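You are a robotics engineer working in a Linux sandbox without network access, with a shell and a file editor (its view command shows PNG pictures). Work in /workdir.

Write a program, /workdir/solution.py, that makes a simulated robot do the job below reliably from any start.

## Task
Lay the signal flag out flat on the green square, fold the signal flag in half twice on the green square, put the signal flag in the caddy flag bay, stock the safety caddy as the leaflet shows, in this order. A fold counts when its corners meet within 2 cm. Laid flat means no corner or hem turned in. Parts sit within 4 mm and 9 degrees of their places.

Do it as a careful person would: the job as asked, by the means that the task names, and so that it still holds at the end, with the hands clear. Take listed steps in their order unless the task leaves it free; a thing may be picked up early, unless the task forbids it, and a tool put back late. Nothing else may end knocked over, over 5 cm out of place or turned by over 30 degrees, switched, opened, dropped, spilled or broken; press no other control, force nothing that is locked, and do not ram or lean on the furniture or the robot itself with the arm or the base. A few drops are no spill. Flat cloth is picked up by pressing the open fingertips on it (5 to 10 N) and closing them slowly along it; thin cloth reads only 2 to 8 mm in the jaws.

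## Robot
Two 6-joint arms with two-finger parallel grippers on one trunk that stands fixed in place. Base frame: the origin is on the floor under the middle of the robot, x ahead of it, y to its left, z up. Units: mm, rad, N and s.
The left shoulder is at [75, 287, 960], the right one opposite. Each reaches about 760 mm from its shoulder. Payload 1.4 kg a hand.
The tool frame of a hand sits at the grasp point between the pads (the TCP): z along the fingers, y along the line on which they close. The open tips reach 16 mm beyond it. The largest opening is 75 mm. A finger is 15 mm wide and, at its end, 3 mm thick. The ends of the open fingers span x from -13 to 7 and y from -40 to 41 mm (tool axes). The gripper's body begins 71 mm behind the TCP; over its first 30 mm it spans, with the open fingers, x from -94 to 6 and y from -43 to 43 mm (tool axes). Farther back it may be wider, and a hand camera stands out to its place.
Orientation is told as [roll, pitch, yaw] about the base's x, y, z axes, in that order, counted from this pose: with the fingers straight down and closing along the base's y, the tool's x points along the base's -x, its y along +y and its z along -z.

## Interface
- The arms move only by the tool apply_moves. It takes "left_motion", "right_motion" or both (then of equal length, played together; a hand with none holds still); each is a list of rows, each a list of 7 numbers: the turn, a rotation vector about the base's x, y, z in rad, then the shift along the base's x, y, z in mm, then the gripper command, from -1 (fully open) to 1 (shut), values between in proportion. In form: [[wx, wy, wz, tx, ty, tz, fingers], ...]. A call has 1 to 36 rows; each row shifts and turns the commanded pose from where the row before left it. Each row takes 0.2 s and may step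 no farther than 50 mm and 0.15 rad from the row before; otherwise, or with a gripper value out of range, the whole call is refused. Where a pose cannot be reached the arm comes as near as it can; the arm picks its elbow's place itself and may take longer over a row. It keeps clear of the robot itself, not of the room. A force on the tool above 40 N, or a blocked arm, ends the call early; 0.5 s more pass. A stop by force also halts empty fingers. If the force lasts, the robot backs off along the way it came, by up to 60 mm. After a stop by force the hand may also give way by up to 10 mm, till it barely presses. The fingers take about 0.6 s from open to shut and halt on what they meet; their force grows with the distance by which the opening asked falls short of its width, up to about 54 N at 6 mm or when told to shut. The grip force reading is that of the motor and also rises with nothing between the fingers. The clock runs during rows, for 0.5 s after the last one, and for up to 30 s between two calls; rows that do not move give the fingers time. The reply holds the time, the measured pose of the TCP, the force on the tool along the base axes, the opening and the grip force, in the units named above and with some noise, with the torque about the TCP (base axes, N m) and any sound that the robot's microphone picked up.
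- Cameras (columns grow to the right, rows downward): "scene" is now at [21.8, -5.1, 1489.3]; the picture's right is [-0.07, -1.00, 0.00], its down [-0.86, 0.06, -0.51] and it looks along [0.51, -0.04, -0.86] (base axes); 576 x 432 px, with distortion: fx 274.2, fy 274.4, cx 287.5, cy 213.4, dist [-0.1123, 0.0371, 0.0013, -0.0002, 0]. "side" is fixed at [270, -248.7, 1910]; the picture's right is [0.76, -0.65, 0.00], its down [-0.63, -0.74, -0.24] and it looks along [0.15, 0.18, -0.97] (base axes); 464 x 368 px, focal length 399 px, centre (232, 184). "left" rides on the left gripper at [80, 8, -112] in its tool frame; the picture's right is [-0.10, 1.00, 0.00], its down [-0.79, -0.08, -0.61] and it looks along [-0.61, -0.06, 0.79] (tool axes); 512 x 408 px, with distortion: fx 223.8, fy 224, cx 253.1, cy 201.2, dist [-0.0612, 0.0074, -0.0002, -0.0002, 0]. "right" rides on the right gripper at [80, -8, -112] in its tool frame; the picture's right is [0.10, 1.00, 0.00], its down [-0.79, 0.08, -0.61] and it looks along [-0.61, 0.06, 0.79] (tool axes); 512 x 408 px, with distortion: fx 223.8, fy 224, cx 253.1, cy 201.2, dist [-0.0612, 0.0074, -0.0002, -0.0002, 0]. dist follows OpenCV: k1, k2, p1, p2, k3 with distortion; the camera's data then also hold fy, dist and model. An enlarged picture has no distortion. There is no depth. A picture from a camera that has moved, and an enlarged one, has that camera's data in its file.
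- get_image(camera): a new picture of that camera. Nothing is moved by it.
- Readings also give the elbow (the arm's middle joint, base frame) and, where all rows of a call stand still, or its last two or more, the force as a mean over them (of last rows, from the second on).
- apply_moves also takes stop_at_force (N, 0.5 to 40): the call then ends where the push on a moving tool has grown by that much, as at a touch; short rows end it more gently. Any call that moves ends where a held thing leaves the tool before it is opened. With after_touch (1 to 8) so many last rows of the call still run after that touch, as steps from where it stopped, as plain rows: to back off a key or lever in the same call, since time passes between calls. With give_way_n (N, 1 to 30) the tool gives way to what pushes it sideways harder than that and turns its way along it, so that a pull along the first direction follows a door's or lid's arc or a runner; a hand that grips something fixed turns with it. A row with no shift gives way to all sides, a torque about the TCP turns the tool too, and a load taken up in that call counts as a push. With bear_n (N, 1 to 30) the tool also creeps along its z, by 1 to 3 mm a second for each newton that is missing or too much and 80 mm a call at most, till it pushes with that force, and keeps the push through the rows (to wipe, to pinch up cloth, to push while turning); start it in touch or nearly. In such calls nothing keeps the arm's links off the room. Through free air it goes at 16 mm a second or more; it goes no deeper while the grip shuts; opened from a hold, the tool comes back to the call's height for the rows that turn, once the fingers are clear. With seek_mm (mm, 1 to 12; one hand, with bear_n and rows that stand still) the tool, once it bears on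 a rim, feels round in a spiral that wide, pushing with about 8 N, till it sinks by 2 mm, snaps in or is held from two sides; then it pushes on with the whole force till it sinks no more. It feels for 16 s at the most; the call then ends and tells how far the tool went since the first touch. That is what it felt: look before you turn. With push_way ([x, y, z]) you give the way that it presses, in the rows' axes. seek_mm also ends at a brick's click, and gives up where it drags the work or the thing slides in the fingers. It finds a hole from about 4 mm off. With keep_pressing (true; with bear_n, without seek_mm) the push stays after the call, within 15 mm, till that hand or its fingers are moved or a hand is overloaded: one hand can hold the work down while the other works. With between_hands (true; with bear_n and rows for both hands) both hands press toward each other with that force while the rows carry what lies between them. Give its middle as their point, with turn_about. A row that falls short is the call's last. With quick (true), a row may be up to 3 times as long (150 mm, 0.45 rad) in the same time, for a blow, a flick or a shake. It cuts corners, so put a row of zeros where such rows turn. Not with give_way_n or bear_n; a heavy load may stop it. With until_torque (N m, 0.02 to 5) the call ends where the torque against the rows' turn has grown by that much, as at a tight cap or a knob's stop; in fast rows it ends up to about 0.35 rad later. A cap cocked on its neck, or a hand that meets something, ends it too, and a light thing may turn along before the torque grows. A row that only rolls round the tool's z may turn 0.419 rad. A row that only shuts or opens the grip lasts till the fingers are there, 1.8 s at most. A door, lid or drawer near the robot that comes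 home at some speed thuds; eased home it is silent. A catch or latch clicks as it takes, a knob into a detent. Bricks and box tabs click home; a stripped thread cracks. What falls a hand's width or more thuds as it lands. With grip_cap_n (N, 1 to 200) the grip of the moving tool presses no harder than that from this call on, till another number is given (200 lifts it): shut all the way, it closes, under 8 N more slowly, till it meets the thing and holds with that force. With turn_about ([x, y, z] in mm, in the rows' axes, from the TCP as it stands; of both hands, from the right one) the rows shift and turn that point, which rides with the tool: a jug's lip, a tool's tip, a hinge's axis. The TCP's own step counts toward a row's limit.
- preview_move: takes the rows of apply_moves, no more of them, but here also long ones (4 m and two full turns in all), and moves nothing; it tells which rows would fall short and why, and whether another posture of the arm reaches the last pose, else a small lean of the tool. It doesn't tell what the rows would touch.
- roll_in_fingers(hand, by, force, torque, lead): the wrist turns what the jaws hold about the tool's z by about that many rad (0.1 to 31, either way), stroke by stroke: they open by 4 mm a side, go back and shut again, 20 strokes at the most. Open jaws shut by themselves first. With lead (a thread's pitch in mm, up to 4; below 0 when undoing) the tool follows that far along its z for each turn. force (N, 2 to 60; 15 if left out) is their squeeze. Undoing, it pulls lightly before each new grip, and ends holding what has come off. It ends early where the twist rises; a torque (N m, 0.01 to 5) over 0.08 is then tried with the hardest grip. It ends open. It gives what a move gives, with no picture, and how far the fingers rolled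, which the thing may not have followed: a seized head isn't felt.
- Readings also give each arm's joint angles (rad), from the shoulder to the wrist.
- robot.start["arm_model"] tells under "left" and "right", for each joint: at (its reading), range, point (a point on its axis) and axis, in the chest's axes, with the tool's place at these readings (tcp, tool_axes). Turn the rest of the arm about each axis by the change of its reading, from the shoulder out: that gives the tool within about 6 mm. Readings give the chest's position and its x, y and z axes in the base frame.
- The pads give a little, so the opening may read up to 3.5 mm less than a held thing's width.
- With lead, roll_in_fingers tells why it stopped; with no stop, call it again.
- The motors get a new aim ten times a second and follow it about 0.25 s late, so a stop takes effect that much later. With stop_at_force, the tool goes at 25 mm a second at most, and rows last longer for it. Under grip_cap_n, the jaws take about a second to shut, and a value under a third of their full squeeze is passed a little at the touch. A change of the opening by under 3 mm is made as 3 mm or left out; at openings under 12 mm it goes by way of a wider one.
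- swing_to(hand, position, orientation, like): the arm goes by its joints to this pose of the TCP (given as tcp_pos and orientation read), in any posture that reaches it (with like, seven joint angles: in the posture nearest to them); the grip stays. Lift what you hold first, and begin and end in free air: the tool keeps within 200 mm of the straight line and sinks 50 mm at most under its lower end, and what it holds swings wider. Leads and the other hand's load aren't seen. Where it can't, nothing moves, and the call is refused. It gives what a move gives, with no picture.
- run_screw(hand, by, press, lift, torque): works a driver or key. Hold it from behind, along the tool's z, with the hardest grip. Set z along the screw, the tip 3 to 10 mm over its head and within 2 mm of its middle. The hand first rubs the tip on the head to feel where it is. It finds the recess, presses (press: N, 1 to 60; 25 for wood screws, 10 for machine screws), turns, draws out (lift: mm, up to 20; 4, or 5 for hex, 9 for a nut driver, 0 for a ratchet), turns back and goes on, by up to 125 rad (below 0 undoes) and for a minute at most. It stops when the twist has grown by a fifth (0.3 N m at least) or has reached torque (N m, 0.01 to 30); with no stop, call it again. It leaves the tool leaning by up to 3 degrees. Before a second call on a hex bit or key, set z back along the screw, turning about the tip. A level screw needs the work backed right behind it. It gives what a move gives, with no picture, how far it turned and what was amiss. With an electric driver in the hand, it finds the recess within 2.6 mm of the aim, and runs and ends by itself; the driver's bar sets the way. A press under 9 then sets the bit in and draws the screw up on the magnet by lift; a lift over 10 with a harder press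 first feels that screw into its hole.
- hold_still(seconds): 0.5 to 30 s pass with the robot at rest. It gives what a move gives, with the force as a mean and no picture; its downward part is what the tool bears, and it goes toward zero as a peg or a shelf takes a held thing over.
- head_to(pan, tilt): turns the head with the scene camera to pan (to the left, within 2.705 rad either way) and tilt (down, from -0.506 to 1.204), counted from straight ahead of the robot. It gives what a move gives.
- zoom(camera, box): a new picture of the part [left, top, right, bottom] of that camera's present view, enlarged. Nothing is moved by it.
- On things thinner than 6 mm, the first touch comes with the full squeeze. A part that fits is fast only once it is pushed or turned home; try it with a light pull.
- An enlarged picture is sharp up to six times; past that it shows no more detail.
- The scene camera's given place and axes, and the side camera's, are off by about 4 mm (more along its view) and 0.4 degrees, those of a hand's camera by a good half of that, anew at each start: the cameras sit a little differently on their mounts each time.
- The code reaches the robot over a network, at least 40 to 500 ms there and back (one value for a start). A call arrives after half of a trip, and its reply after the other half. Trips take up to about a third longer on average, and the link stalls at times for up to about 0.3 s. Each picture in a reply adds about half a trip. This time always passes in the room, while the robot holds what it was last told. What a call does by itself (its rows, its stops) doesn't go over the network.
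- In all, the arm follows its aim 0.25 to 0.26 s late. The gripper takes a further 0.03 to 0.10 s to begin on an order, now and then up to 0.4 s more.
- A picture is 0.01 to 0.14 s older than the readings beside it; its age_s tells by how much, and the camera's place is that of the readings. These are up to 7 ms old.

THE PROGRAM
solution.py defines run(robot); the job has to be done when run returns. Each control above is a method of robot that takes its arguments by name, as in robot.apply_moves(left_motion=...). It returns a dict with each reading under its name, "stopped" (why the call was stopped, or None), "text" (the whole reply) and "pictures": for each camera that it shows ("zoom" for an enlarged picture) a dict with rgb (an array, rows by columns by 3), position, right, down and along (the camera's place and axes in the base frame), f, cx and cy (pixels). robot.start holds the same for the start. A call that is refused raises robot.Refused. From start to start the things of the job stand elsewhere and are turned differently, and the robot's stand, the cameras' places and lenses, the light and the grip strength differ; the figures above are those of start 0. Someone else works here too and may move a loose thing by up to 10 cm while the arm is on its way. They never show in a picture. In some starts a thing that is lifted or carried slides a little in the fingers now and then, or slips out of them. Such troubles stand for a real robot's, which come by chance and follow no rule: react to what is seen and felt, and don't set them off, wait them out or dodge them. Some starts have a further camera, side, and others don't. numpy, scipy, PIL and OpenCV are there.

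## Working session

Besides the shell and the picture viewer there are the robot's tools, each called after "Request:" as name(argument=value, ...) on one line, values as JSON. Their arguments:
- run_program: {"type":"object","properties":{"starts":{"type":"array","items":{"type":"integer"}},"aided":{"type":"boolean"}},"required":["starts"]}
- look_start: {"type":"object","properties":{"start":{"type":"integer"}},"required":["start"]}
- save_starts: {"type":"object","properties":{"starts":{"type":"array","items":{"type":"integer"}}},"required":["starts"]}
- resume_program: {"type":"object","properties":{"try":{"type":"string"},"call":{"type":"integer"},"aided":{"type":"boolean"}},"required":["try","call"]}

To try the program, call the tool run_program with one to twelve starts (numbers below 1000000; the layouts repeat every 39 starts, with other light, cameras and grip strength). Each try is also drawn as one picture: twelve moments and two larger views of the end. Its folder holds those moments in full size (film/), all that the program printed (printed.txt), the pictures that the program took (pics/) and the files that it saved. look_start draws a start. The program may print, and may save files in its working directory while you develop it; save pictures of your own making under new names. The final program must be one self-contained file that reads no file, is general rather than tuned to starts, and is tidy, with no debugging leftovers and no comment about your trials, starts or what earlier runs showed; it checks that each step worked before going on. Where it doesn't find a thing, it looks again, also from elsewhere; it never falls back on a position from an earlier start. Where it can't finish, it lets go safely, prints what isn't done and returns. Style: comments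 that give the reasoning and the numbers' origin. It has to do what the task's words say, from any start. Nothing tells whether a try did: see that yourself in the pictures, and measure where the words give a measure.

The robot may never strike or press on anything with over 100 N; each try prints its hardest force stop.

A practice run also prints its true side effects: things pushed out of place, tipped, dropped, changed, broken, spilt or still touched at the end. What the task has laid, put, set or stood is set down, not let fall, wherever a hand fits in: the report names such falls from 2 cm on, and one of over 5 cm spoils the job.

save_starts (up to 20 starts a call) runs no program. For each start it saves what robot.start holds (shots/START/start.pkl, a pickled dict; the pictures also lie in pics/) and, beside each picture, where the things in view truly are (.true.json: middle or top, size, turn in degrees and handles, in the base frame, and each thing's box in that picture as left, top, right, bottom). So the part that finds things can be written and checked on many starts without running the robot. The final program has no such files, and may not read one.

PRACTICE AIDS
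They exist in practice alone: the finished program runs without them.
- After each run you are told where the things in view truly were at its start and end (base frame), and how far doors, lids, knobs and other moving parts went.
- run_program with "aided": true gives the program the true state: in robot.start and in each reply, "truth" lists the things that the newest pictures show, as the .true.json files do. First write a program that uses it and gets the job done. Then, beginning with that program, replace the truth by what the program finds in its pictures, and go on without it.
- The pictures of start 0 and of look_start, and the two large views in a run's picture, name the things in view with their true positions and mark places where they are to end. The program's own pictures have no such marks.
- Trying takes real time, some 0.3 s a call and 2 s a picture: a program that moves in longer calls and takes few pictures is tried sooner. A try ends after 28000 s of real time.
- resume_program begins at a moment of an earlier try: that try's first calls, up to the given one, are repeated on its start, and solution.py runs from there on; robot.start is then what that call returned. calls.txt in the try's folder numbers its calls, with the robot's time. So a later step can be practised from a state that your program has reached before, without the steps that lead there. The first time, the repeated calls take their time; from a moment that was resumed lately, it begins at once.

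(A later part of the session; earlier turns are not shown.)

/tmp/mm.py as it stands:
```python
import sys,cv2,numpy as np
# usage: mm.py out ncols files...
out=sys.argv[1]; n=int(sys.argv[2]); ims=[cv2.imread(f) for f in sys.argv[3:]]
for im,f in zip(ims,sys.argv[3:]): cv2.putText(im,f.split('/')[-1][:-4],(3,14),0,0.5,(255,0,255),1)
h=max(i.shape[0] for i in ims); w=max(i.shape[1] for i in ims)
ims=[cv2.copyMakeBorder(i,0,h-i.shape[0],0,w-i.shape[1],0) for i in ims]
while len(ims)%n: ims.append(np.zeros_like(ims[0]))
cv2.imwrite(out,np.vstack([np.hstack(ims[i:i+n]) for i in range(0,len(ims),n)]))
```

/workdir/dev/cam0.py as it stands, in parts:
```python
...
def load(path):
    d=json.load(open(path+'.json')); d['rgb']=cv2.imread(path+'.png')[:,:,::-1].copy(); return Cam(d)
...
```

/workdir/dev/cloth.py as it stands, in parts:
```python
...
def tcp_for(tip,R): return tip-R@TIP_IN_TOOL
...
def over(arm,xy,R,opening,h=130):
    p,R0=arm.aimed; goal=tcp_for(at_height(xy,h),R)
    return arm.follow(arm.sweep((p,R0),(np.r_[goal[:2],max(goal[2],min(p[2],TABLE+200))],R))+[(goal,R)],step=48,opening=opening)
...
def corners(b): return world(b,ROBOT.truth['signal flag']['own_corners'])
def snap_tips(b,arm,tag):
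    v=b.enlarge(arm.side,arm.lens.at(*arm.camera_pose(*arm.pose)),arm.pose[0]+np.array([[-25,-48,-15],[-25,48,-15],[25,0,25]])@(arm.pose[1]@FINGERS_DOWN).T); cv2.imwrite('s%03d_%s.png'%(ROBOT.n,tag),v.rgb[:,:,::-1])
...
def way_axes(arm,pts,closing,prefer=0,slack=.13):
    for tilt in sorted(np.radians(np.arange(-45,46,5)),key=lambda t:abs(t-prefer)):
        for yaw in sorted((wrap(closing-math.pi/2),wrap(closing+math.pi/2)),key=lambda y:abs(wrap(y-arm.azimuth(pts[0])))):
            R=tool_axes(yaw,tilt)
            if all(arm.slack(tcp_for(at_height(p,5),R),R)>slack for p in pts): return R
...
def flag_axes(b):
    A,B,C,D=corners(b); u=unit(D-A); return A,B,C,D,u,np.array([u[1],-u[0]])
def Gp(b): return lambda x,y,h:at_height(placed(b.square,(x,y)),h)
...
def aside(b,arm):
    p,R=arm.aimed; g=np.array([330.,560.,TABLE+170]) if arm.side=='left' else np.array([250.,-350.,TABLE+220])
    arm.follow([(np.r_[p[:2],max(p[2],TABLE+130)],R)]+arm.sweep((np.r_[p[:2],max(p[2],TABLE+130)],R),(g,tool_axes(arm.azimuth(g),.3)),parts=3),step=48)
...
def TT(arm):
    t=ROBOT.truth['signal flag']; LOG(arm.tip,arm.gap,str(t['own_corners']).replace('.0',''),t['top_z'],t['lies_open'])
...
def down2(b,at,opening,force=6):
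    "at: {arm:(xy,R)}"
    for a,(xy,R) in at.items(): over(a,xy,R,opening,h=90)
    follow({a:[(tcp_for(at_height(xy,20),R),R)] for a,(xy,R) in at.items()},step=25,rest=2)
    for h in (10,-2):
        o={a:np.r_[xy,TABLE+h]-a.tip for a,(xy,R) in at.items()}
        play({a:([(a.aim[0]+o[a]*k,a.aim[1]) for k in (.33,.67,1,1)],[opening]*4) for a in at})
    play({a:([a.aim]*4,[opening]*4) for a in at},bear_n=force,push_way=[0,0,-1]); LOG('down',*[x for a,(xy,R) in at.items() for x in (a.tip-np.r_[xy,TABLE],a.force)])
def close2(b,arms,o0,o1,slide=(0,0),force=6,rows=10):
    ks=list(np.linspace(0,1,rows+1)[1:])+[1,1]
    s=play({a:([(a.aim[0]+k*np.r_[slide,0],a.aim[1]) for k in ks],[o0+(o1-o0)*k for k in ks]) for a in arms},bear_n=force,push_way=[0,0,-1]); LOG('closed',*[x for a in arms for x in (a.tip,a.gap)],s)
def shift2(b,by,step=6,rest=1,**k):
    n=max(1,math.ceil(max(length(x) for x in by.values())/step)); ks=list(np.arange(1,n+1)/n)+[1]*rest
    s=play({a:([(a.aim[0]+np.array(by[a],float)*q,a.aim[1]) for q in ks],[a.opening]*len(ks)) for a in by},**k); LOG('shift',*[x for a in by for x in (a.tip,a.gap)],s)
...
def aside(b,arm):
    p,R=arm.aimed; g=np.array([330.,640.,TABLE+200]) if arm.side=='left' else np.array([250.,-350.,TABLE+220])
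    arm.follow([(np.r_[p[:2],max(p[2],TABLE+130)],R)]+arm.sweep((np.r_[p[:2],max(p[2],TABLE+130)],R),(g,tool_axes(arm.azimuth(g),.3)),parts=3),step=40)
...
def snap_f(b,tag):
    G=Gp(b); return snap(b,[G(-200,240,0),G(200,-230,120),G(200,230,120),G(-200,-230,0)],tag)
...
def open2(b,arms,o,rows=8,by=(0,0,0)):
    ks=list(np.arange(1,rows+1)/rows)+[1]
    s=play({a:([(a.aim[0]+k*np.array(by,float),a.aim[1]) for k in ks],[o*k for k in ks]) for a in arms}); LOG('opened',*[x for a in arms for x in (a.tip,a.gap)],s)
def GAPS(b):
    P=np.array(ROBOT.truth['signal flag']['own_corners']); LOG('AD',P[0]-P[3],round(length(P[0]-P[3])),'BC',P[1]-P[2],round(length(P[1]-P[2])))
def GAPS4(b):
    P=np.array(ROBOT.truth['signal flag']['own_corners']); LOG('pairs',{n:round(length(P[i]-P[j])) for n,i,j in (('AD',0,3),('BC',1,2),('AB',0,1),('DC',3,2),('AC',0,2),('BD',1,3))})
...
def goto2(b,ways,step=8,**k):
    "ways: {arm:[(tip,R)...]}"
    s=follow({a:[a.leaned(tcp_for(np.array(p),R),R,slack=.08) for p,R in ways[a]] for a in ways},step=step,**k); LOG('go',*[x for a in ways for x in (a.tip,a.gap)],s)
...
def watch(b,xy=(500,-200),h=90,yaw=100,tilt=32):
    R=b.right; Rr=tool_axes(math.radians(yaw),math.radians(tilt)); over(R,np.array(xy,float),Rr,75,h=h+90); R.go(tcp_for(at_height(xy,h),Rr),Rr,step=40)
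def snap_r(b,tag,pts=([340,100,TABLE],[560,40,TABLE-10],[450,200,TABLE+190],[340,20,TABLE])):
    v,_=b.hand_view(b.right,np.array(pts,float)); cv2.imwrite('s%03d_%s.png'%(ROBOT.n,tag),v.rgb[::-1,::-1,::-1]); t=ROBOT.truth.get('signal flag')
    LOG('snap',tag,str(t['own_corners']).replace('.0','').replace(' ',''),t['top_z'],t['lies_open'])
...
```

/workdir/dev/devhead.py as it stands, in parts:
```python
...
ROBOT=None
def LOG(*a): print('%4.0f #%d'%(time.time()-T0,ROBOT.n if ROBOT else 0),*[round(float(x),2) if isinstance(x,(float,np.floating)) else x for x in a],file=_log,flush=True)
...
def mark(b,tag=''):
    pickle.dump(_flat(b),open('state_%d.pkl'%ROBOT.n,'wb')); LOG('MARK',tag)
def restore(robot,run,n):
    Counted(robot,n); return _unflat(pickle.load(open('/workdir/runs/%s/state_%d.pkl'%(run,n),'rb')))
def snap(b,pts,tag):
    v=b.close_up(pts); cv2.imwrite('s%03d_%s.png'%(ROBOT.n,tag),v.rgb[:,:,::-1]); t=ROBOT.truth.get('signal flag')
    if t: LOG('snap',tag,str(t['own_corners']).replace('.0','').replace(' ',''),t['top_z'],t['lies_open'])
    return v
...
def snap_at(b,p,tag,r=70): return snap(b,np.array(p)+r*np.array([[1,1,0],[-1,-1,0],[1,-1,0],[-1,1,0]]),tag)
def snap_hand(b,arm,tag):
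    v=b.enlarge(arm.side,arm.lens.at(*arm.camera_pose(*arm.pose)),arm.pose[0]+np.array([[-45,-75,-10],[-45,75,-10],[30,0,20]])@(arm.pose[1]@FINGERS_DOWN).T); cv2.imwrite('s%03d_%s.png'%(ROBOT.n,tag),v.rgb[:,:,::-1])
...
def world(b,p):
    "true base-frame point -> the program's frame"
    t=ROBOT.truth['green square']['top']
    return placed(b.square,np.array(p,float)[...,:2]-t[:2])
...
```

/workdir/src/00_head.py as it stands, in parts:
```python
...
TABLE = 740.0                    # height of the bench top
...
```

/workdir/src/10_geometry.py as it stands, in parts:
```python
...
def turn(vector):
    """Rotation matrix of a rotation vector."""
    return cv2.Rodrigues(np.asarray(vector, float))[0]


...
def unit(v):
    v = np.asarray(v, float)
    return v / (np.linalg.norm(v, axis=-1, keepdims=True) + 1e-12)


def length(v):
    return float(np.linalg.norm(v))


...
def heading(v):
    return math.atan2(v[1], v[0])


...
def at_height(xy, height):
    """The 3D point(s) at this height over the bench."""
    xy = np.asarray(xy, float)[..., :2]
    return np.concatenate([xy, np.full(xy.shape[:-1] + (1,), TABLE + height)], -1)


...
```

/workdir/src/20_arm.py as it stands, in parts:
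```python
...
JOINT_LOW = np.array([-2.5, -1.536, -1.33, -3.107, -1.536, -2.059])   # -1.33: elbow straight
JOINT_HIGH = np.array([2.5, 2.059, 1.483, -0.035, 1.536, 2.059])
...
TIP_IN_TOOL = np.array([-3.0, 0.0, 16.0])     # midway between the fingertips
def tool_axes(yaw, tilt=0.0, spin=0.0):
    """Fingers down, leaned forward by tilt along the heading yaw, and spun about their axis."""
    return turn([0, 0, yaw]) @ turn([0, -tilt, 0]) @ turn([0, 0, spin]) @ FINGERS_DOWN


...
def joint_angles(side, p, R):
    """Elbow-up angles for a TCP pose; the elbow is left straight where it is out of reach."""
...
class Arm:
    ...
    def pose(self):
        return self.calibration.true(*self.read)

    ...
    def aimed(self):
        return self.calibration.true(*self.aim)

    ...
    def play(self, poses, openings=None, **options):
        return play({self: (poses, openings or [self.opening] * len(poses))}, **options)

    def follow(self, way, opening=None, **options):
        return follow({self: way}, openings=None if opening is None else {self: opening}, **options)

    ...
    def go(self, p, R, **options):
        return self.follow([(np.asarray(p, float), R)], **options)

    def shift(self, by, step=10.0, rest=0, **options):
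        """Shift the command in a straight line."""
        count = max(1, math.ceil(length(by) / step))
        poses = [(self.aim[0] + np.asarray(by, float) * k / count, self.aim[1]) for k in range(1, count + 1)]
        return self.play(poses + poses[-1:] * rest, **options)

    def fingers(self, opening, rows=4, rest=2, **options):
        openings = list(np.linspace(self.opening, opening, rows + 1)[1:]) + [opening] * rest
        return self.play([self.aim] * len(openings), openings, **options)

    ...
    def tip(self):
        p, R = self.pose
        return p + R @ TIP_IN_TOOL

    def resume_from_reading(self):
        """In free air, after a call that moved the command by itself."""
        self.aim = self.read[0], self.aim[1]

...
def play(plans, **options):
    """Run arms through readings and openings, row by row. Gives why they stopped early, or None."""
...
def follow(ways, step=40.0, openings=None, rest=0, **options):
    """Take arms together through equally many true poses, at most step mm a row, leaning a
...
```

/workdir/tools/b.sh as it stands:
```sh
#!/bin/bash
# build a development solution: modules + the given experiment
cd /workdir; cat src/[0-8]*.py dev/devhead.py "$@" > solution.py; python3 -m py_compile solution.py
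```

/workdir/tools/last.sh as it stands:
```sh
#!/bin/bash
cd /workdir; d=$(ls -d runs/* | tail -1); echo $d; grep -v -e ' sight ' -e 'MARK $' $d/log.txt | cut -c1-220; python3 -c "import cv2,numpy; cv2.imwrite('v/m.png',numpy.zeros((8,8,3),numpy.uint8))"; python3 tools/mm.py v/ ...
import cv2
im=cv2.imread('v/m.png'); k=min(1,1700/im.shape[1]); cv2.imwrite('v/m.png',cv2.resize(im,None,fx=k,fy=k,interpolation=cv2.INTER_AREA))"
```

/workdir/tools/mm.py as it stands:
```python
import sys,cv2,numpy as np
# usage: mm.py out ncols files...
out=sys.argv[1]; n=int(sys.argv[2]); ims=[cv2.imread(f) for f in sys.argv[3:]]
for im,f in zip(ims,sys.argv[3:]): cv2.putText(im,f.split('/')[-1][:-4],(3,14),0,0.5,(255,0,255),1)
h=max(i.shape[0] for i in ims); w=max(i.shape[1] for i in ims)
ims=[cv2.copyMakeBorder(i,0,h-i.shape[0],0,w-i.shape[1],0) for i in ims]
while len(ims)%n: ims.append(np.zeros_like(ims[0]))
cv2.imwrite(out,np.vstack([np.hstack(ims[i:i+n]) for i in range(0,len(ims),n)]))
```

View /workdir/v/m.png

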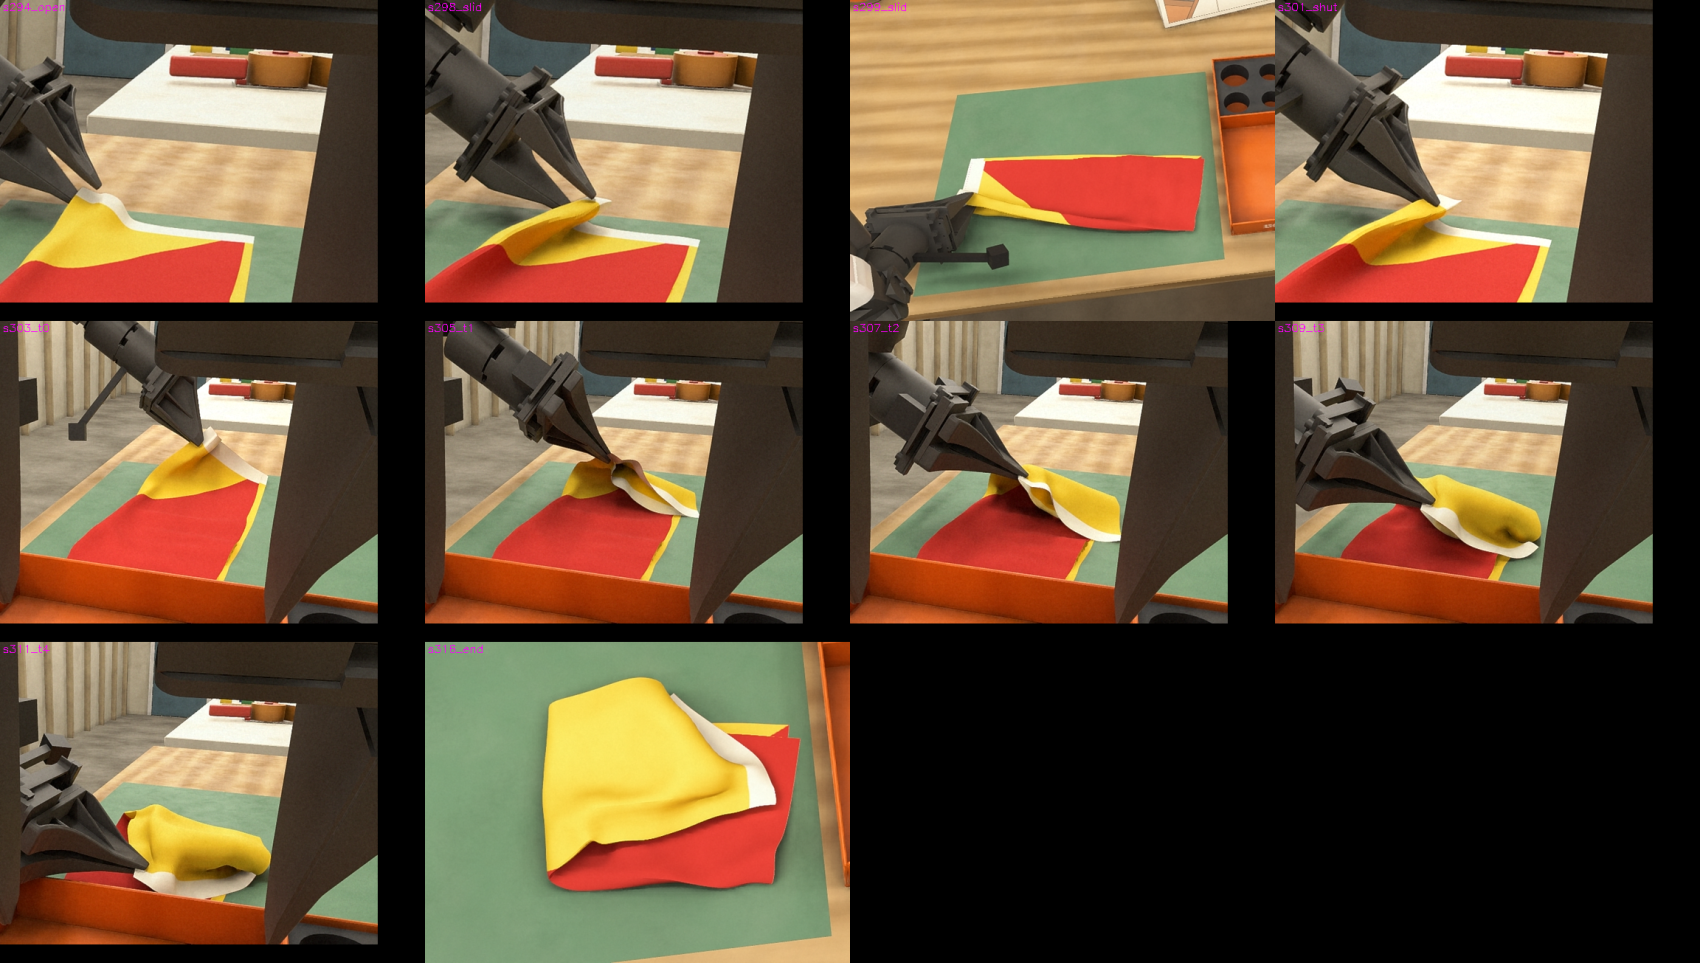

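```bash
cd /workdir; cat > dev/k1.py <<'EOF'
import sys; exec(open('src/00_head.py').read()+open('src/10_geometry.py').read()+open('src/20_arm.py').read())
np.set_printoptions(precision=0,suppress=True,linewidth=200)
def Q(side,tip,R):
    q=joint_angles(side,np.array(tip,float)-R@TIP_IN_TOOL,R); room=np.minimum(q-JOINT_LOW,JOINT_HIGH-q); return np.degrees(q),min(room.min(),.3*(q[2]-JOINT_LOW[2]))
AX=lambda t,s,y=0:tool_axes(math.radians(y),math.radians(t),math.radians(s))
if __name__=='__main__':
  for y in (-115,35,85):
    for t in (0,30,45,56):
        print(y,t,[ (s,round(Q('right',(390,y+(50 if s in(0,30,180,150) else 0),TABLE+(80 if s in(0,30,180,150) else 10)),AX(t,s))[1],2),int(Q('right',(390,y,TABLE+10),AX(t,s))[0][5])) for s in (-90,0,30,90,150,180)])
EOF
python3 dev/k1.py; python3 -c "
import pickle;s=pickle.load(open('shots/0/start.pkl','rb'));print([(j['range']) for j in s['arm_model']['right']['joints']] if 'joints' in s['arm_model']['right'] else s['arm_model']['right'])"
```

```text
-115 0 [(-90, np.float64(0.08), -113), (0, np.float64(0.34), -26), (30, np.float64(0.33), 0), (90, np.float64(0.44), 55), (150, np.float64(0.16), 115), (180, np.float64(-0.4), 147)]
-115 30 [(-90, np.float64(0.01), -117), (0, np.float64(0.53), -30), (30, np.float64(0.51), -3), (90, np.float64(0.6), 50), (150, np.float64(0.26), 109), (180, np.float64(-0.3), 141)]
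-115 45 [(-90, np.float64(0.02), -116), (0, np.float64(0.6), -29), (30, np.float64(0.58), -2), (90, np.float64(0.65), 51), (150, np.float64(0.24), 110), (180, np.float64(-0.31), 142)]
-115 56 [(-90, np.float64(0.07), -114), (0, np.float64(0.65), -27), (30, np.float64(0.63), 0), (90, np.float64(0.57), 54), (150, np.float64(0.17), 114), (180, np.float64(-0.38), 146)]
35 0 [(-90, np.float64(-0.24), -131), (0, np.float64(-0.02), -42), (30, np.float64(-0.01), -14), (90, np.float64(0.22), 41), (150, np.float64(0.17), 99), (180, np.float64(-0.16), 130)]
35 30 [(-90, np.float64(-0.33), -136), (0, np.float64(0.32), -46), (30, np.float64(0.29), -18), (90, np.float64(0.4), 36), (150, np.float64(0.37), 94), (180, np.float64(-0.06), 125)]
35 45 [(-90, np.float64(-0.31), -135), (0, np.float64(0.4), -45), (30, np.float64(0.37), -18), (90, np.float64(0.45), 37), (150, np.float64(0.42), 94), (180, np.float64(-0.08), 125)]
35 56 [(-90, np.float64(-0.26), -132), (0, np.float64(0.45), -42), (30, np.float64(0.42), -15), (90, np.float64(0.48), 40), (150, np.float64(0.4), 98), (180, np.float64(-0.14), 129)]
85 0 [(-90, np.float64(-0.32), -136), (0, np.float64(-0.0), -46), (30, np.float64(-0.0), -17), (90, np.float64(-0.0), 37), (150, np.float64(-0.01), 95), (180, np.float64(-0.1), 126)]
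85 30 [(-90, np.float64(-0.41), -141), (0, np.float64(0.21), -50), (30, np.float64(0.15), -22), (90, np.float64(0.31), 32), (150, np.float64(0.26), 90), (180, np.float64(-0.01), 121)]
85 45 [(-90, np.float64(-0.39), -140), (0, np.float64(0.31), -49), (30, np.float64(0.27), -21), (90, np.float64(0.37), 33), (150, np.float64(0.32), 91), (180, np.float64(-0.02), 122)]
85 56 [(-90, np.float64(-0.33), -137), (0, np.float64(0.36), -46), (30, np.float64(0.32), -18), (90, np.float64(0.4), 36), (150, np.float64(0.35), 95), (180, np.float64(-0.08), 125)]
{'at': [-0.71209, 0.06772, 0.0, 1.60762, 1.4577, 1.5783, -0.70197], 'range': [[-2.58309, 3.01942], [-1.53589, 2.05949], [0.0, 0.0], [0.03491, 3.05433], [-1.53589, 1.53589], [0.03491, 3.10669], [-2.05949, 2.05949]], 'point': [[60.0, -300.0, -40.9], [75.2, -313.1, 0.0], [75.2, -313.1, 0.0], [88.7, -324.7, 263.4], [277.8, -488.0, 297.5], [308.2, -514.3, 223.9], [278.4, -488.9, 188.2]], 'axis': [[0.0, 0.0, 1.0], [0.6535, 0.7569, 0.0], [0.0, 0.0, 0.0], [0.6535, 0.7569, 0.0], [0.6535, 0.7569, 0.0], [-0.7569, 0.6535, -0.0086], [0.0016, -0.0113, -0.9999]], 'slides': [False, False, False, False, False, False, False], 'tcp': [234.6, -489.9, 57.2], 'tool_axes': [[-0.9999, 0.0102, -0.0017], [0.0102, 0.9999, -0.0113], [0.0016, -0.0113, -0.9999]]}
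```

```bash
cd /workdir; cat >> dev/cloth.py <<'EOF'
def snap_m(b,tag): return snap(b,[[330,330,TABLE],[560,-10,TABLE+80],[560,330,TABLE+80],[330,-10,TABLE]],tag)
EOF
cat > dev/e90.py <<'EOF'
def run(robot):
    b=restore(robot,'100_start0',293); L,R=b.left,b.right; snap_m(b,'start')
    k=L.tip; LOG(k,L.pose[1])
    goto2(b,{L:[(k+[0,-25,13],L.aimed[1])]}); snap_m(b,'on'); snap_r(b,'on')
    k=L.tip; P=np.array(ROBOT.truth['signal flag']['own_corners'],float); far=np.r_[world(b,P[[0,3]].mean(0)),P[[0,3],2].mean()]
    m=(k+[-14,-16,0]+far)/2; LOG('far',far,'mid',m)
    Rr=AX(56,-90,math.radians(88)); o=44; goal=np.array([m[0],m[1]+30,max(m[2],TABLE+27)])
    R.follow([(tcp_for(goal+[0,-150,90],Rr),Rr)],step=40,opening=o)
    goto2(b,{R:[(goal+[0,-60,3],Rr)]},step=15); R.shift(goal+[0,-50,0]-R.tip,step=5,rest=1); snap_m(b,'near'); snap_hand(b,R,'near'); mark(b)
    s=R.shift(goal-R.tip,step=7,rest=1); LOG(R.tip,s); snap_m(b,'in'); snap_hand(b,R,'in'); mark(b)
    R.fingers(19,rows=3,rest=0); R.play([R.aim],[0]); LOG('gap',R.gap); snap_hand(b,R,'shut')
    open2(b,(L,),30,rows=3); L.shift([-35,0,15],step=8); L.shift([-10,60,50],step=20); aside(b,L); snap_m(b,'free'); mark(b,'handed')
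    t=R.tip; Q=lambda y,h,tilt:(np.array([t[0]-6*(t[1]-y)/180,y,TABLE+h]),AX(tilt,-90,math.radians(88)))
    for j,pts in enumerate(([Q(170,55,56)],[Q(110,55,50)],[Q(60,45,38)],[Q(48,16,30)])):
        goto2(b,{R:pts},step=10); snap_m(b,'c%d'%j); mark(b)
    open2(b,(R,),16,rows=2); R.shift([0,-22,25],step=6); R.shift([0,-20,70],step=20); aside(b,R); snap_at(b,[430,130,TABLE],'end',r=110); GAPS4(b); mark(b,'e')
EOF
tools/b.sh dev/cloth.py dev/e90.py
```

```text
(no output)
```

Request:
resume_program(try="100_start0", call=293, aided=true)

```text
start 0: the program ran to its end; ended at 680 s after 33 calls; force stops 0; side effects: none; picture: runs/102_start0/film.png
truly, at the start (base frame, mm): signal flag middle [485.0, 176.0, 743.0], its own corners [[326.0, 320.0, 740.0], [334.0, 25.0, 740.0], [550.0, 239.0, 741.0], [629.0, 351.0, 740.0]], 74% lying open; green square top [485.0, 215.0, 740.0], turned -90.0 degrees; caddy flag bay top [437.0, -135.0, 744.0], turned -90.0 degrees; signal horn middle [485.0, -342.0, 804.0], turned 43.0 degrees; flashlight middle [572.0, -547.0, 797.0], turned 57.0 degrees; spare plug tube middle [487.0, -420.0, 790.0], turned -137.0 degrees; shear pin tube middle [365.0, -455.0, 775.0], turned -53.0 degrees; large bung middle [425.0, -474.0, 782.0], turned 18.0 degrees; medium bung middle [553.0, -440.0, 776.0], turned -125.0 degrees; small bung middle [420.0, -359.0, 770.0], turned -109.0 degrees; patch tub middle [360.0, -324.0, 778.0], turned -177.0 degrees; safety caddy middle [500.0, -135.0, 760.0], turned -90.0 degrees
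truly, at the end (base frame, mm): signal flag middle [420.0, 112.0, 752.0], its own corners [[457.0, 12.0, 762.0], [501.0, 18.0, 740.0], [492.0, 10.0, 741.0], [421.0, 178.0, 741.0]], 24% lying open; green square top [485.0, 215.0, 740.0], turned -90.0 degrees; caddy flag bay top [437.0, -135.0, 744.0], turned -90.0 degrees; signal horn middle [485.0, -342.0, 804.0], turned 43.0 degrees; flashlight middle [572.0, -547.0, 797.0], turned 57.0 degrees; spare plug tube middle [487.0, -420.0, 790.0], turned -137.0 degrees; shear pin tube middle [365.0, -455.0, 775.0], turned -53.0 degrees; large bung middle [425.0, -474.0, 782.0], turned 18.0 degrees; medium bung middle [553.0, -440.0, 776.0], turned -125.0 degrees; small bung middle [420.0, -359.0, 770.0], turned -109.0 degrees; patch tub middle [360.0, -324.0, 778.0], turned -177.0 degrees; safety caddy middle [500.0, -135.0, 760.0], turned -90.0 degrees
```

```bash
cd /workdir; tools/last.sh
```

```text
runs/102_start0
  72 #294 snap start [[485,204,742],[499,18,740],[493,13,741],[478,225,741]] 813.0 0.35
  72 #294 [374.38 229.78 797.93] [[ 0.04  0.57  0.82]
 [ 1.   -0.02 -0.03]
 [-0.    0.82 -0.57]]
  80 #295 go [376.73 201.15 816.99] 1.8 None
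  81 #296 snap on [[471,170,741],[499,18,740],[492,13,741],[466,209,741]] 829.0 0.32
  83 #297 snap on [[471,170,741],[499,18,740],[492,13,741],[465,209,741]] 829.0 0.32
  83 #297 far [461.62 191.57 741.  ] mid [412.18 188.36 778.99]
 101 #299 go [408.39 156.38 787.82] 44.0 None
 107 #301 snap near [[471,169,741],[499,18,740],[492,13,741],[465,209,741]] 829.0 0.32
 118 #303 [412.33 218.93 779.92] None
 120 #304 snap in [[468,186,742],[499,18,740],[492,13,741],[464,208,741]] 829.0 0.32
 147 #307 gap 1.8
 155 #309 opened [375.06 203.23 815.51] 30.4 None
 180 #313 snap free [[455,174,769],[499,19,740],[491,12,741],[460,205,742]] 819.0 0.32
 180 #313 MARK handed
 187 #314 go [409.48 169.26 795.59] 1.8 None
 189 #315 snap c0 [[448,126,785],[499,19,740],[491,12,741],[460,216,741]] 813.0 0.29
 196 #316 go [408.3  112.16 799.08] 1.8 None
 197 #317 snap c1 [[453,71,795],[500,18,740],[491,12,741],[443,200,743]] 817.0 0.26
 205 #318 go [404.34  63.48 790.13] 1.8 None
 207 #319 snap c2 [[456,26,789],[501,18,740],[492,11,741],[426,177,743]] 814.0 0.24
 213 #320 go [405.95  51.62 764.95] 1.8 None
 215 #321 snap c3 [[456,10,765],[501,18,740],[492,10,741],[424,174,744]] 792.0 0.23
 222 #322 opened [405.9   50.68 764.22] 16.3 None
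 234 #326 snap end [[457,12,762],[501,18,740],[492,10,741],[421,178,741]] 784.0 0.24
 234 #326 pairs {'AD': 171, 'BC': 12, 'AB': 50, 'DC': 182, 'AC': 41, 'BD': 179}
 234 #326 MARK e
```

View /workdir/v/m.png

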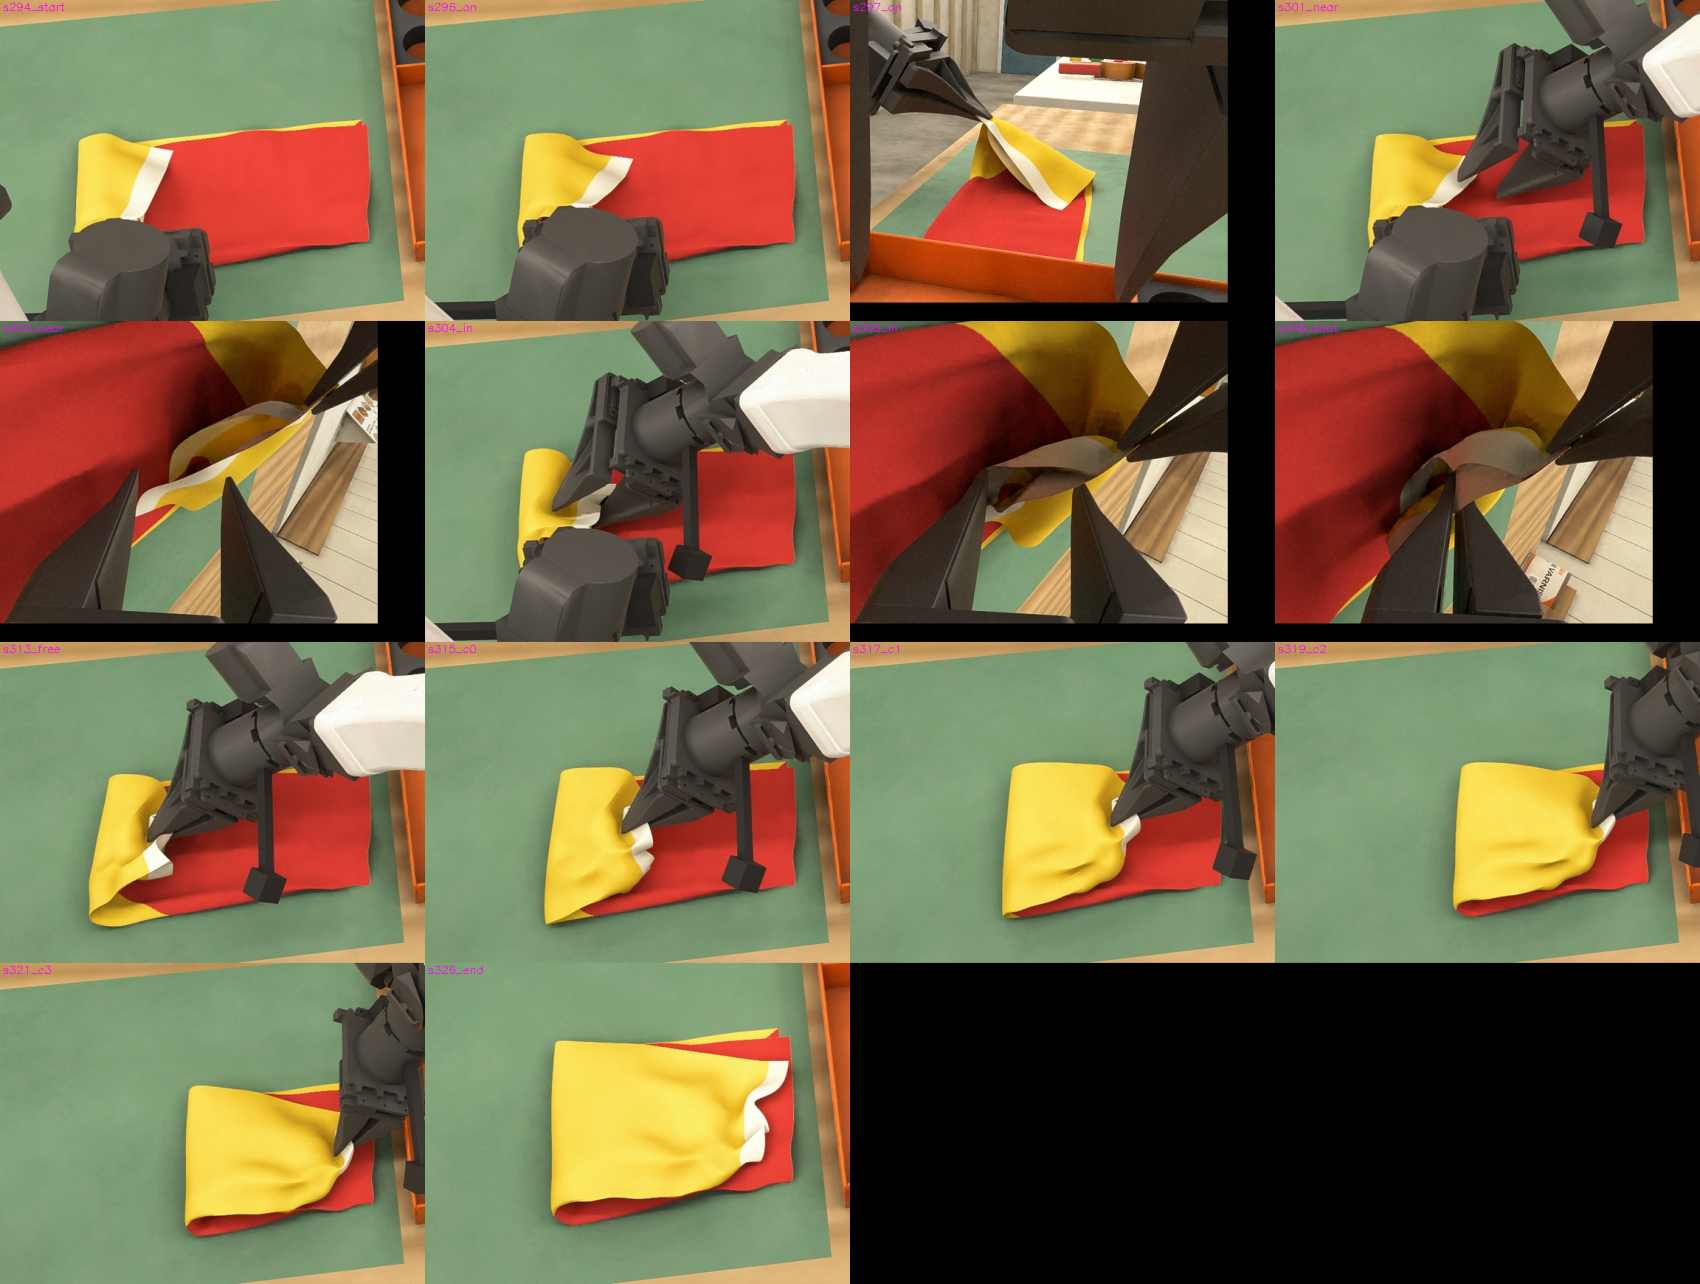

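```bash
cd /workdir; cat >> dev/cloth.py <<'EOF'
def fold_one(b,bias=3.5,inset=18,o=56,fwd=0):
    L,R=b.left,b.right
    A,B,C,D,u,v=flag_axes(b); yaw=heading(u)
    pl=(A+D)/2+inset*v+bias*u; pr=(B+C)/2-inset*v+bias*u
    ax={L:AX(0,90,yaw),R:way_axes(R,[pr],heading(u))}
    down2(b,{L:(pl,ax[L]),R:(pr,ax[R])},o,7)
    close2(b,(L,R),o,19,rows=10,force=7)
    play({a:([a.aim],[0]) for a in (L,R)}); LOG(L.gap,R.gap)
    shift2(b,{a:[0,0,22] for a in (L,R)},step=4)
    for a in (L,R): a.resume_from_reading()
    mark(b,'up')
    if min(L.gap,R.gap)<.5: return False
    s0={L:pl,R:pr}; T={L:35,R:30}
    P=lambda a,k,h,t:(at_height(s0[a]+u*(k+(fwd if t>.5 else 0)),h),turn(-math.radians(T[a]*t)*np.array([-u[1],u[0],0]))@ax[a])
    pts=[(0,80,0),(40,135,.3),(90,140,.7),(30,112,1),(-15,80,1),(-55,45,1),(-90,10,1)]
    goto2(b,{a:[P(a,*q) for q in pts] for a in (L,R)})
    open2(b,(L,R),30,rows=4); shift2(b,{a:[-30,0,60] for a in (L,R)},step=10); aside(b,R); aside(b,L); snap_f(b,'one'); GAPS(b); mark(b,'one')
    return True
def margin_pinch(b,tilt=30,o=56,force=7,edge=7,share=.5,pics=True):
    L=b.left; P=corners(b); A,B,C,D=P; v=unit(B-A); u=np.array([-v[1],v[0]]); yaw=heading(u)
    margin=(A-D)@u; c=A-u*margin*share+v*(edge+o/2+1.5); LOG('margin',margin,c)
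    R=AX(tilt,0,yaw); low=np.array([7.,0,16]); xy=c+(R@(TIP_IN_TOOL-low))[:2]; dz=(R@(TIP_IN_TOOL-low))[2]
    over(L,xy,R,o,h=90); L.go(tcp_for(at_height(xy,20+dz),R),R,step=25,rest=2)
    for h in (10,4,-2): L.shift(at_height(xy,h+dz)-L.tip,step=4,rest=1)
    L.play([L.aim]*4,bear_n=force,push_way=[0,0,-1]); LOG('down',L.tip-at_height(xy,dz),L.force)
    if pics: snap_tips(b,L,'d')
    for o1 in (38,19):
        close2(b,(L,),L.opening,o1,rows=5,force=force)
        if pics: snap_tips(b,L,'c')
    L.play([L.aim],[0]); LOG('gap',L.gap)
    shift2(b,{L:[0,0,22]},step=5); L.resume_from_reading(); snap_tips(b,L,'u'); TT(L); mark(b,'held')
    return c,u,v
EOF
cat > dev/e91.py <<'EOF'
def run(robot):
    b=restore(robot,'075_start0',260); L,R=b.left,b.right; G=Gp(b); snap_f(b,'start')
    if not fold_one(b): return
    margin_pinch(b)
    shift2(b,{L:[0,-15,40]},step=8); snap_f(b,'lifted')
EOF
tools/b.sh dev/cloth.py dev/e91.py
```

```text
(no output)
```

Request:
resume_program(try="075_start0", call=260, aided=true)

```text
start 0: the program ran to its end; ended at 627 s after 33 calls; force stops 0; side effects: signal flag is still touched; picture: runs/103_start0/film.png
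truly, at the start (base frame, mm): signal flag middle [485.0, 176.0, 743.0], its own corners [[326.0, 320.0, 740.0], [334.0, 25.0, 740.0], [550.0, 239.0, 741.0], [629.0, 351.0, 740.0]], 74% lying open; green square top [485.0, 215.0, 740.0], turned -90.0 degrees; caddy flag bay top [437.0, -135.0, 744.0], turned -90.0 degrees; signal horn middle [485.0, -342.0, 804.0], turned 43.0 degrees; flashlight middle [572.0, -547.0, 797.0], turned 57.0 degrees; spare plug tube middle [487.0, -420.0, 790.0], turned -137.0 degrees; shear pin tube middle [365.0, -455.0, 775.0], turned -53.0 degrees; large bung middle [425.0, -474.0, 782.0], turned 18.0 degrees; medium bung middle [553.0, -440.0, 776.0], turned -125.0 degrees; small bung middle [420.0, -359.0, 770.0], turned -109.0 degrees; patch tub middle [360.0, -324.0, 778.0], turned -177.0 degrees; safety caddy middle [500.0, -135.0, 760.0], turned -90.0 degrees
truly, at the end (base frame, mm): signal flag middle [446.0, 224.0, 753.0], its own corners [[518.0, 339.0, 784.0], [511.0, 42.0, 740.0], [497.0, 40.0, 741.0], [497.0, 361.0, 775.0]], 41% lying open; green square top [485.0, 215.0, 740.0], turned -90.0 degrees; caddy flag bay top [437.0, -135.0, 744.0], turned -90.0 degrees; signal horn middle [485.0, -342.0, 804.0], turned 43.0 degrees; flashlight middle [572.0, -547.0, 797.0], turned 57.0 degrees; spare plug tube middle [487.0, -420.0, 790.0], turned -137.0 degrees; shear pin tube middle [365.0, -455.0, 775.0], turned -53.0 degrees; large bung middle [425.0, -474.0, 782.0], turned 18.0 degrees; medium bung middle [553.0, -440.0, 776.0], turned -125.0 degrees; small bung middle [420.0, -359.0, 770.0], turned -109.0 degrees; patch tub middle [360.0, -324.0, 778.0], turned -177.0 degrees; safety caddy middle [500.0, -135.0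, 760.0], turned -90.0 degrees
```

```bash
cd /workdir; tools/last.sh
```

```text
runs/103_start0
   1 #261 snap start [[325,398,740],[314,24,740],[605,7,740],[629,385,740]] 753.0 1.0
  14 #267 down [ 0.79  0.27 -5.15] [-2.26  0.15  6.14] [-0.27  0.07 -0.86] [-0.12 -0.77  7.44]
  27 #268 closed [472.11 373.99 734.79] 17.8 [459.2   35.67 739.78] 17.4 None
  31 #269 1.8 1.6
  40 #270 shift [473.93 374.34 748.72] 1.8 [459.9   37.39 753.88] 1.6 None
  40 #270 MARK up
 101 #272 go [378.96 379.33 750.68] 1.8 [367.14  38.74 754.48] 1.6 None
 112 #273 opened [381.04 379.5  751.52] 29.4 [367.6   37.74 753.35] 30.2 None
 122 #274 shift [354.19 384.11 814.06] 29.4 [338.8   40.97 812.02] 30.2 None
 129 #277 snap one [[518,390,740],[495,15,740],[484,16,741],[495,390,741]] 758.0 0.48
 129 #277 AD [23.  0. -1.] 23 BC [11. -1. -1.] 11
 129 #277 MARK one
 129 #277 margin 22.96 [496.56 356.63]
 141 #283 down [ 6.47 -1.47 -5.62] [-2.57  0.05  5.88]
 153 #285 closed [514.01 353.7  739.35] 37.0 None
 167 #287 closed [517.24 354.5  739.9 ] 17.4 None
 174 #289 gap 1.8
 183 #290 shift [507.65 354.02 753.37] 1.8 None
 184 #291 [507.65 354.02 753.37] 1.8 [[520, 352, 748], [512, 42, 740], [499, 40, 741], [501, 382, 752]] 777.0 0.45
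 184 #291 MARK held
 193 #292 shift [507.59 339.63 793.88] 1.8 None
 195 #293 snap lifted [[518,339,784],[511,42,740],[497,40,741],[497,360,775]] 813.0 0.41
```

View /workdir/v/m.png

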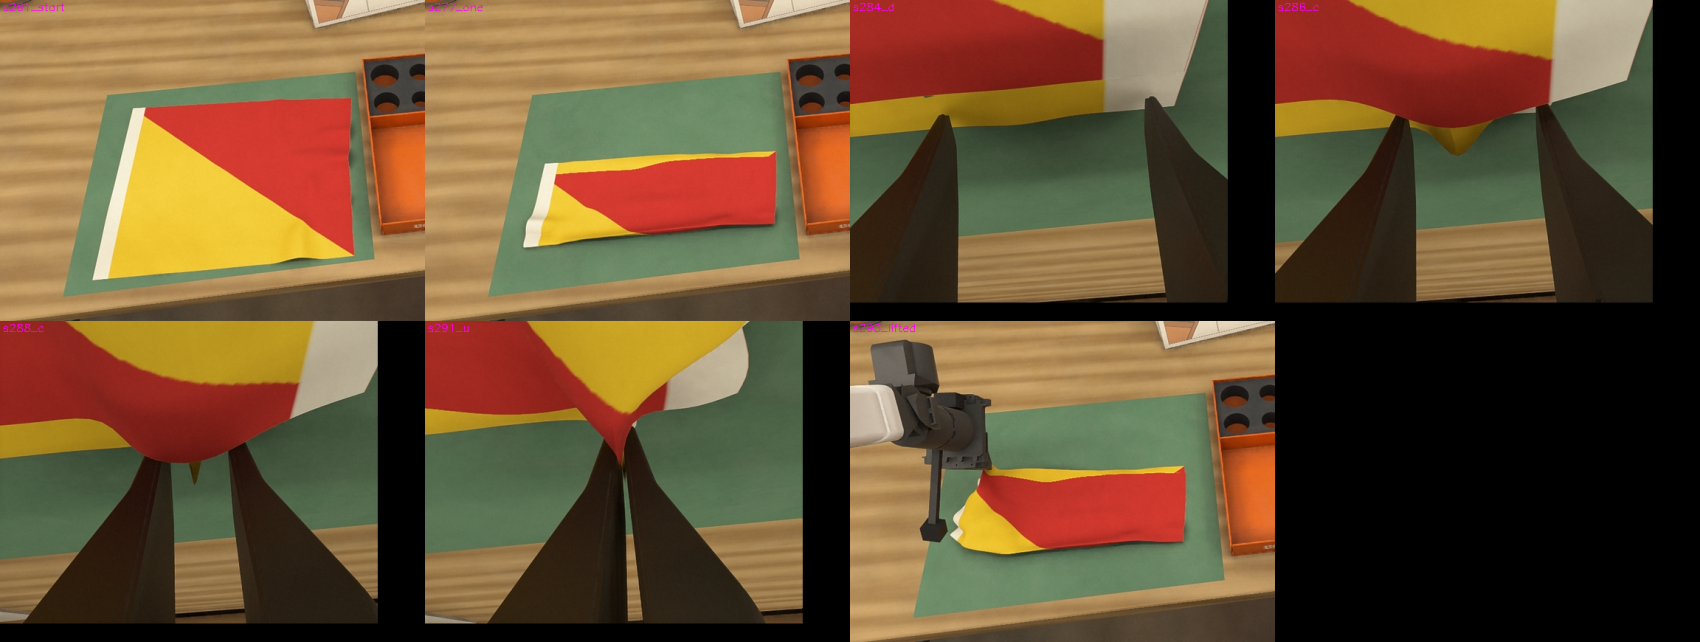

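```bash
cd /workdir; cat >> dev/cloth.py <<'EOF'
def carry_corner(b,s0,e,path,step=11,side=True,o=40):
    L=b.left; s0=np.array(s0,float); e=np.array(e,float); d=unit(e-s0); n=length(e-s0); u=np.array([-d[1],d[0]]); yaw=heading(u)
    P=lambda y,h,x,t,r=0,w=0:(at_height(s0+d*(y if y>0 else n+y)+u*x,h),turn(np.r_[u,0]*math.radians(r))@AX(t,0,yaw+math.radians(w)))
    if side: watch(b,(470,-190),h=110,tilt=28)
    for j,pts in enumerate(path):
        goto2(b,{L:[P(*q) for q in pts]},step=step); snap_r(b,'t%d'%j) if side else snap_f(b,'t%d'%j); mark(b)
    open2(b,(L,),o,rows=4); shift2(b,{L:[0,-10,70]},step=12)
    aside(b,L); snap_at(b,[430,130,TABLE],'end',r=120); GAPS4(b); mark(b,'e')
EOF
cat > dev/e92.py <<'EOF'
def run(robot):
    b=restore(robot,'103_start0',291); L=b.left
    carry_corner(b,L.tip[:2],(500,78),([(10,45,0,20),(45,75,0,10)],[(100,85,0,5)],[(160,80,0,5)],[(-60,65,0,10)],[(-15,40,0,15),(0,14,0,25)]))
EOF
tools/b.sh dev/cloth.py dev/e92.py
```

```text
(no output)
```

Request:
resume_program(try="103_start0", call=291, aided=true)

```text
start 0: the program ran to its end; ended at 652 s after 16 calls; force stops 0; side effects: none; picture: runs/104_start0/film.png
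truly, at the start (base frame, mm): signal flag middle [485.0, 176.0, 743.0], its own corners [[326.0, 320.0, 740.0], [334.0, 25.0, 740.0], [550.0, 239.0, 741.0], [629.0, 351.0, 740.0]], 74% lying open; green square top [485.0, 215.0, 740.0], turned -90.0 degrees; caddy flag bay top [437.0, -135.0, 744.0], turned -90.0 degrees; signal horn middle [485.0, -342.0, 804.0], turned 43.0 degrees; flashlight middle [572.0, -547.0, 797.0], turned 57.0 degrees; spare plug tube middle [487.0, -420.0, 790.0], turned -137.0 degrees; shear pin tube middle [365.0, -455.0, 775.0], turned -53.0 degrees; large bung middle [425.0, -474.0, 782.0], turned 18.0 degrees; medium bung middle [553.0, -440.0, 776.0], turned -125.0 degrees; small bung middle [420.0, -359.0, 770.0], turned -109.0 degrees; patch tub middle [360.0, -324.0, 778.0], turned -177.0 degrees; safety caddy middle [500.0, -135.0, 760.0], turned -90.0 degrees
truly, at the end (base frame, mm): signal flag middle [446.0, 129.0, 749.0], its own corners [[504.0, 80.0, 748.0], [510.0, 38.0, 740.0], [493.0, 33.0, 741.0], [490.0, 105.0, 765.0]], 22% lying open; green square top [485.0, 215.0, 740.0], turned -90.0 degrees; caddy flag bay top [437.0, -135.0, 744.0], turned -90.0 degrees; signal horn middle [485.0, -342.0, 804.0], turned 43.0 degrees; flashlight middle [572.0, -547.0, 797.0], turned 57.0 degrees; spare plug tube middle [487.0, -420.0, 790.0], turned -137.0 degrees; shear pin tube middle [365.0, -455.0, 775.0], turned -53.0 degrees; large bung middle [425.0, -474.0, 782.0], turned 18.0 degrees; medium bung middle [553.0, -440.0, 776.0], turned -125.0 degrees; small bung middle [420.0, -359.0, 770.0], turned -109.0 degrees; patch tub middle [360.0, -324.0, 778.0], turned -177.0 degrees; safety caddy middle [500.0, -135.0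, 760.0], turned -90.0 degrees; caddy leaflet middle [916.0, -123.0, 873.0], turned -78.0 degrees
```

```bash
cd /workdir; tools/last.sh 3
```

```text
runs/104_start0
 197 #294 go [511.59 310.3  819.28] 1.8 None
 198 #295 snap t0 [[515,310,812],[508,42,740],[494,40,741],[501,336,824]] 848.0 0.38
 207 #296 go [507.94 254.45 828.05] 1.8 None
 208 #297 snap t1 [[513,251,823],[508,41,740],[494,40,741],[503,278,840]] 859.0 0.34
 216 #298 go [503.7  193.98 823.5 ] 1.8 None
 218 #299 snap t2 [[508,192,818],[508,41,740],[494,39,741],[500,217,832]] 855.0 0.28
 227 #300 go [498.44 138.12 805.57] 1.8 None
 229 #301 snap t3 [[506,136,800],[508,40,740],[493,38,741],[493,165,811]] 835.0 0.24
 239 #302 go [490.29  81.58 750.74] 1.8 None
 241 #303 snap t4 [[503,78,748],[509,38,740],[492,34,741],[491,106,765]] 778.0 0.21
 249 #304 opened [496.08  79.63 753.13] 39.7 None
 257 #305 shift [499.15  67.82 822.68] 39.7 None
 262 #307 snap end [[504,80,748],[510,38,740],[493,33,741],[490,105,765]] 780.0 0.22
 262 #307 pairs {'AD': 33, 'BC': 18, 'AB': 43, 'DC': 76, 'AC': 49, 'BD': 74}
 262 #307 MARK e
```

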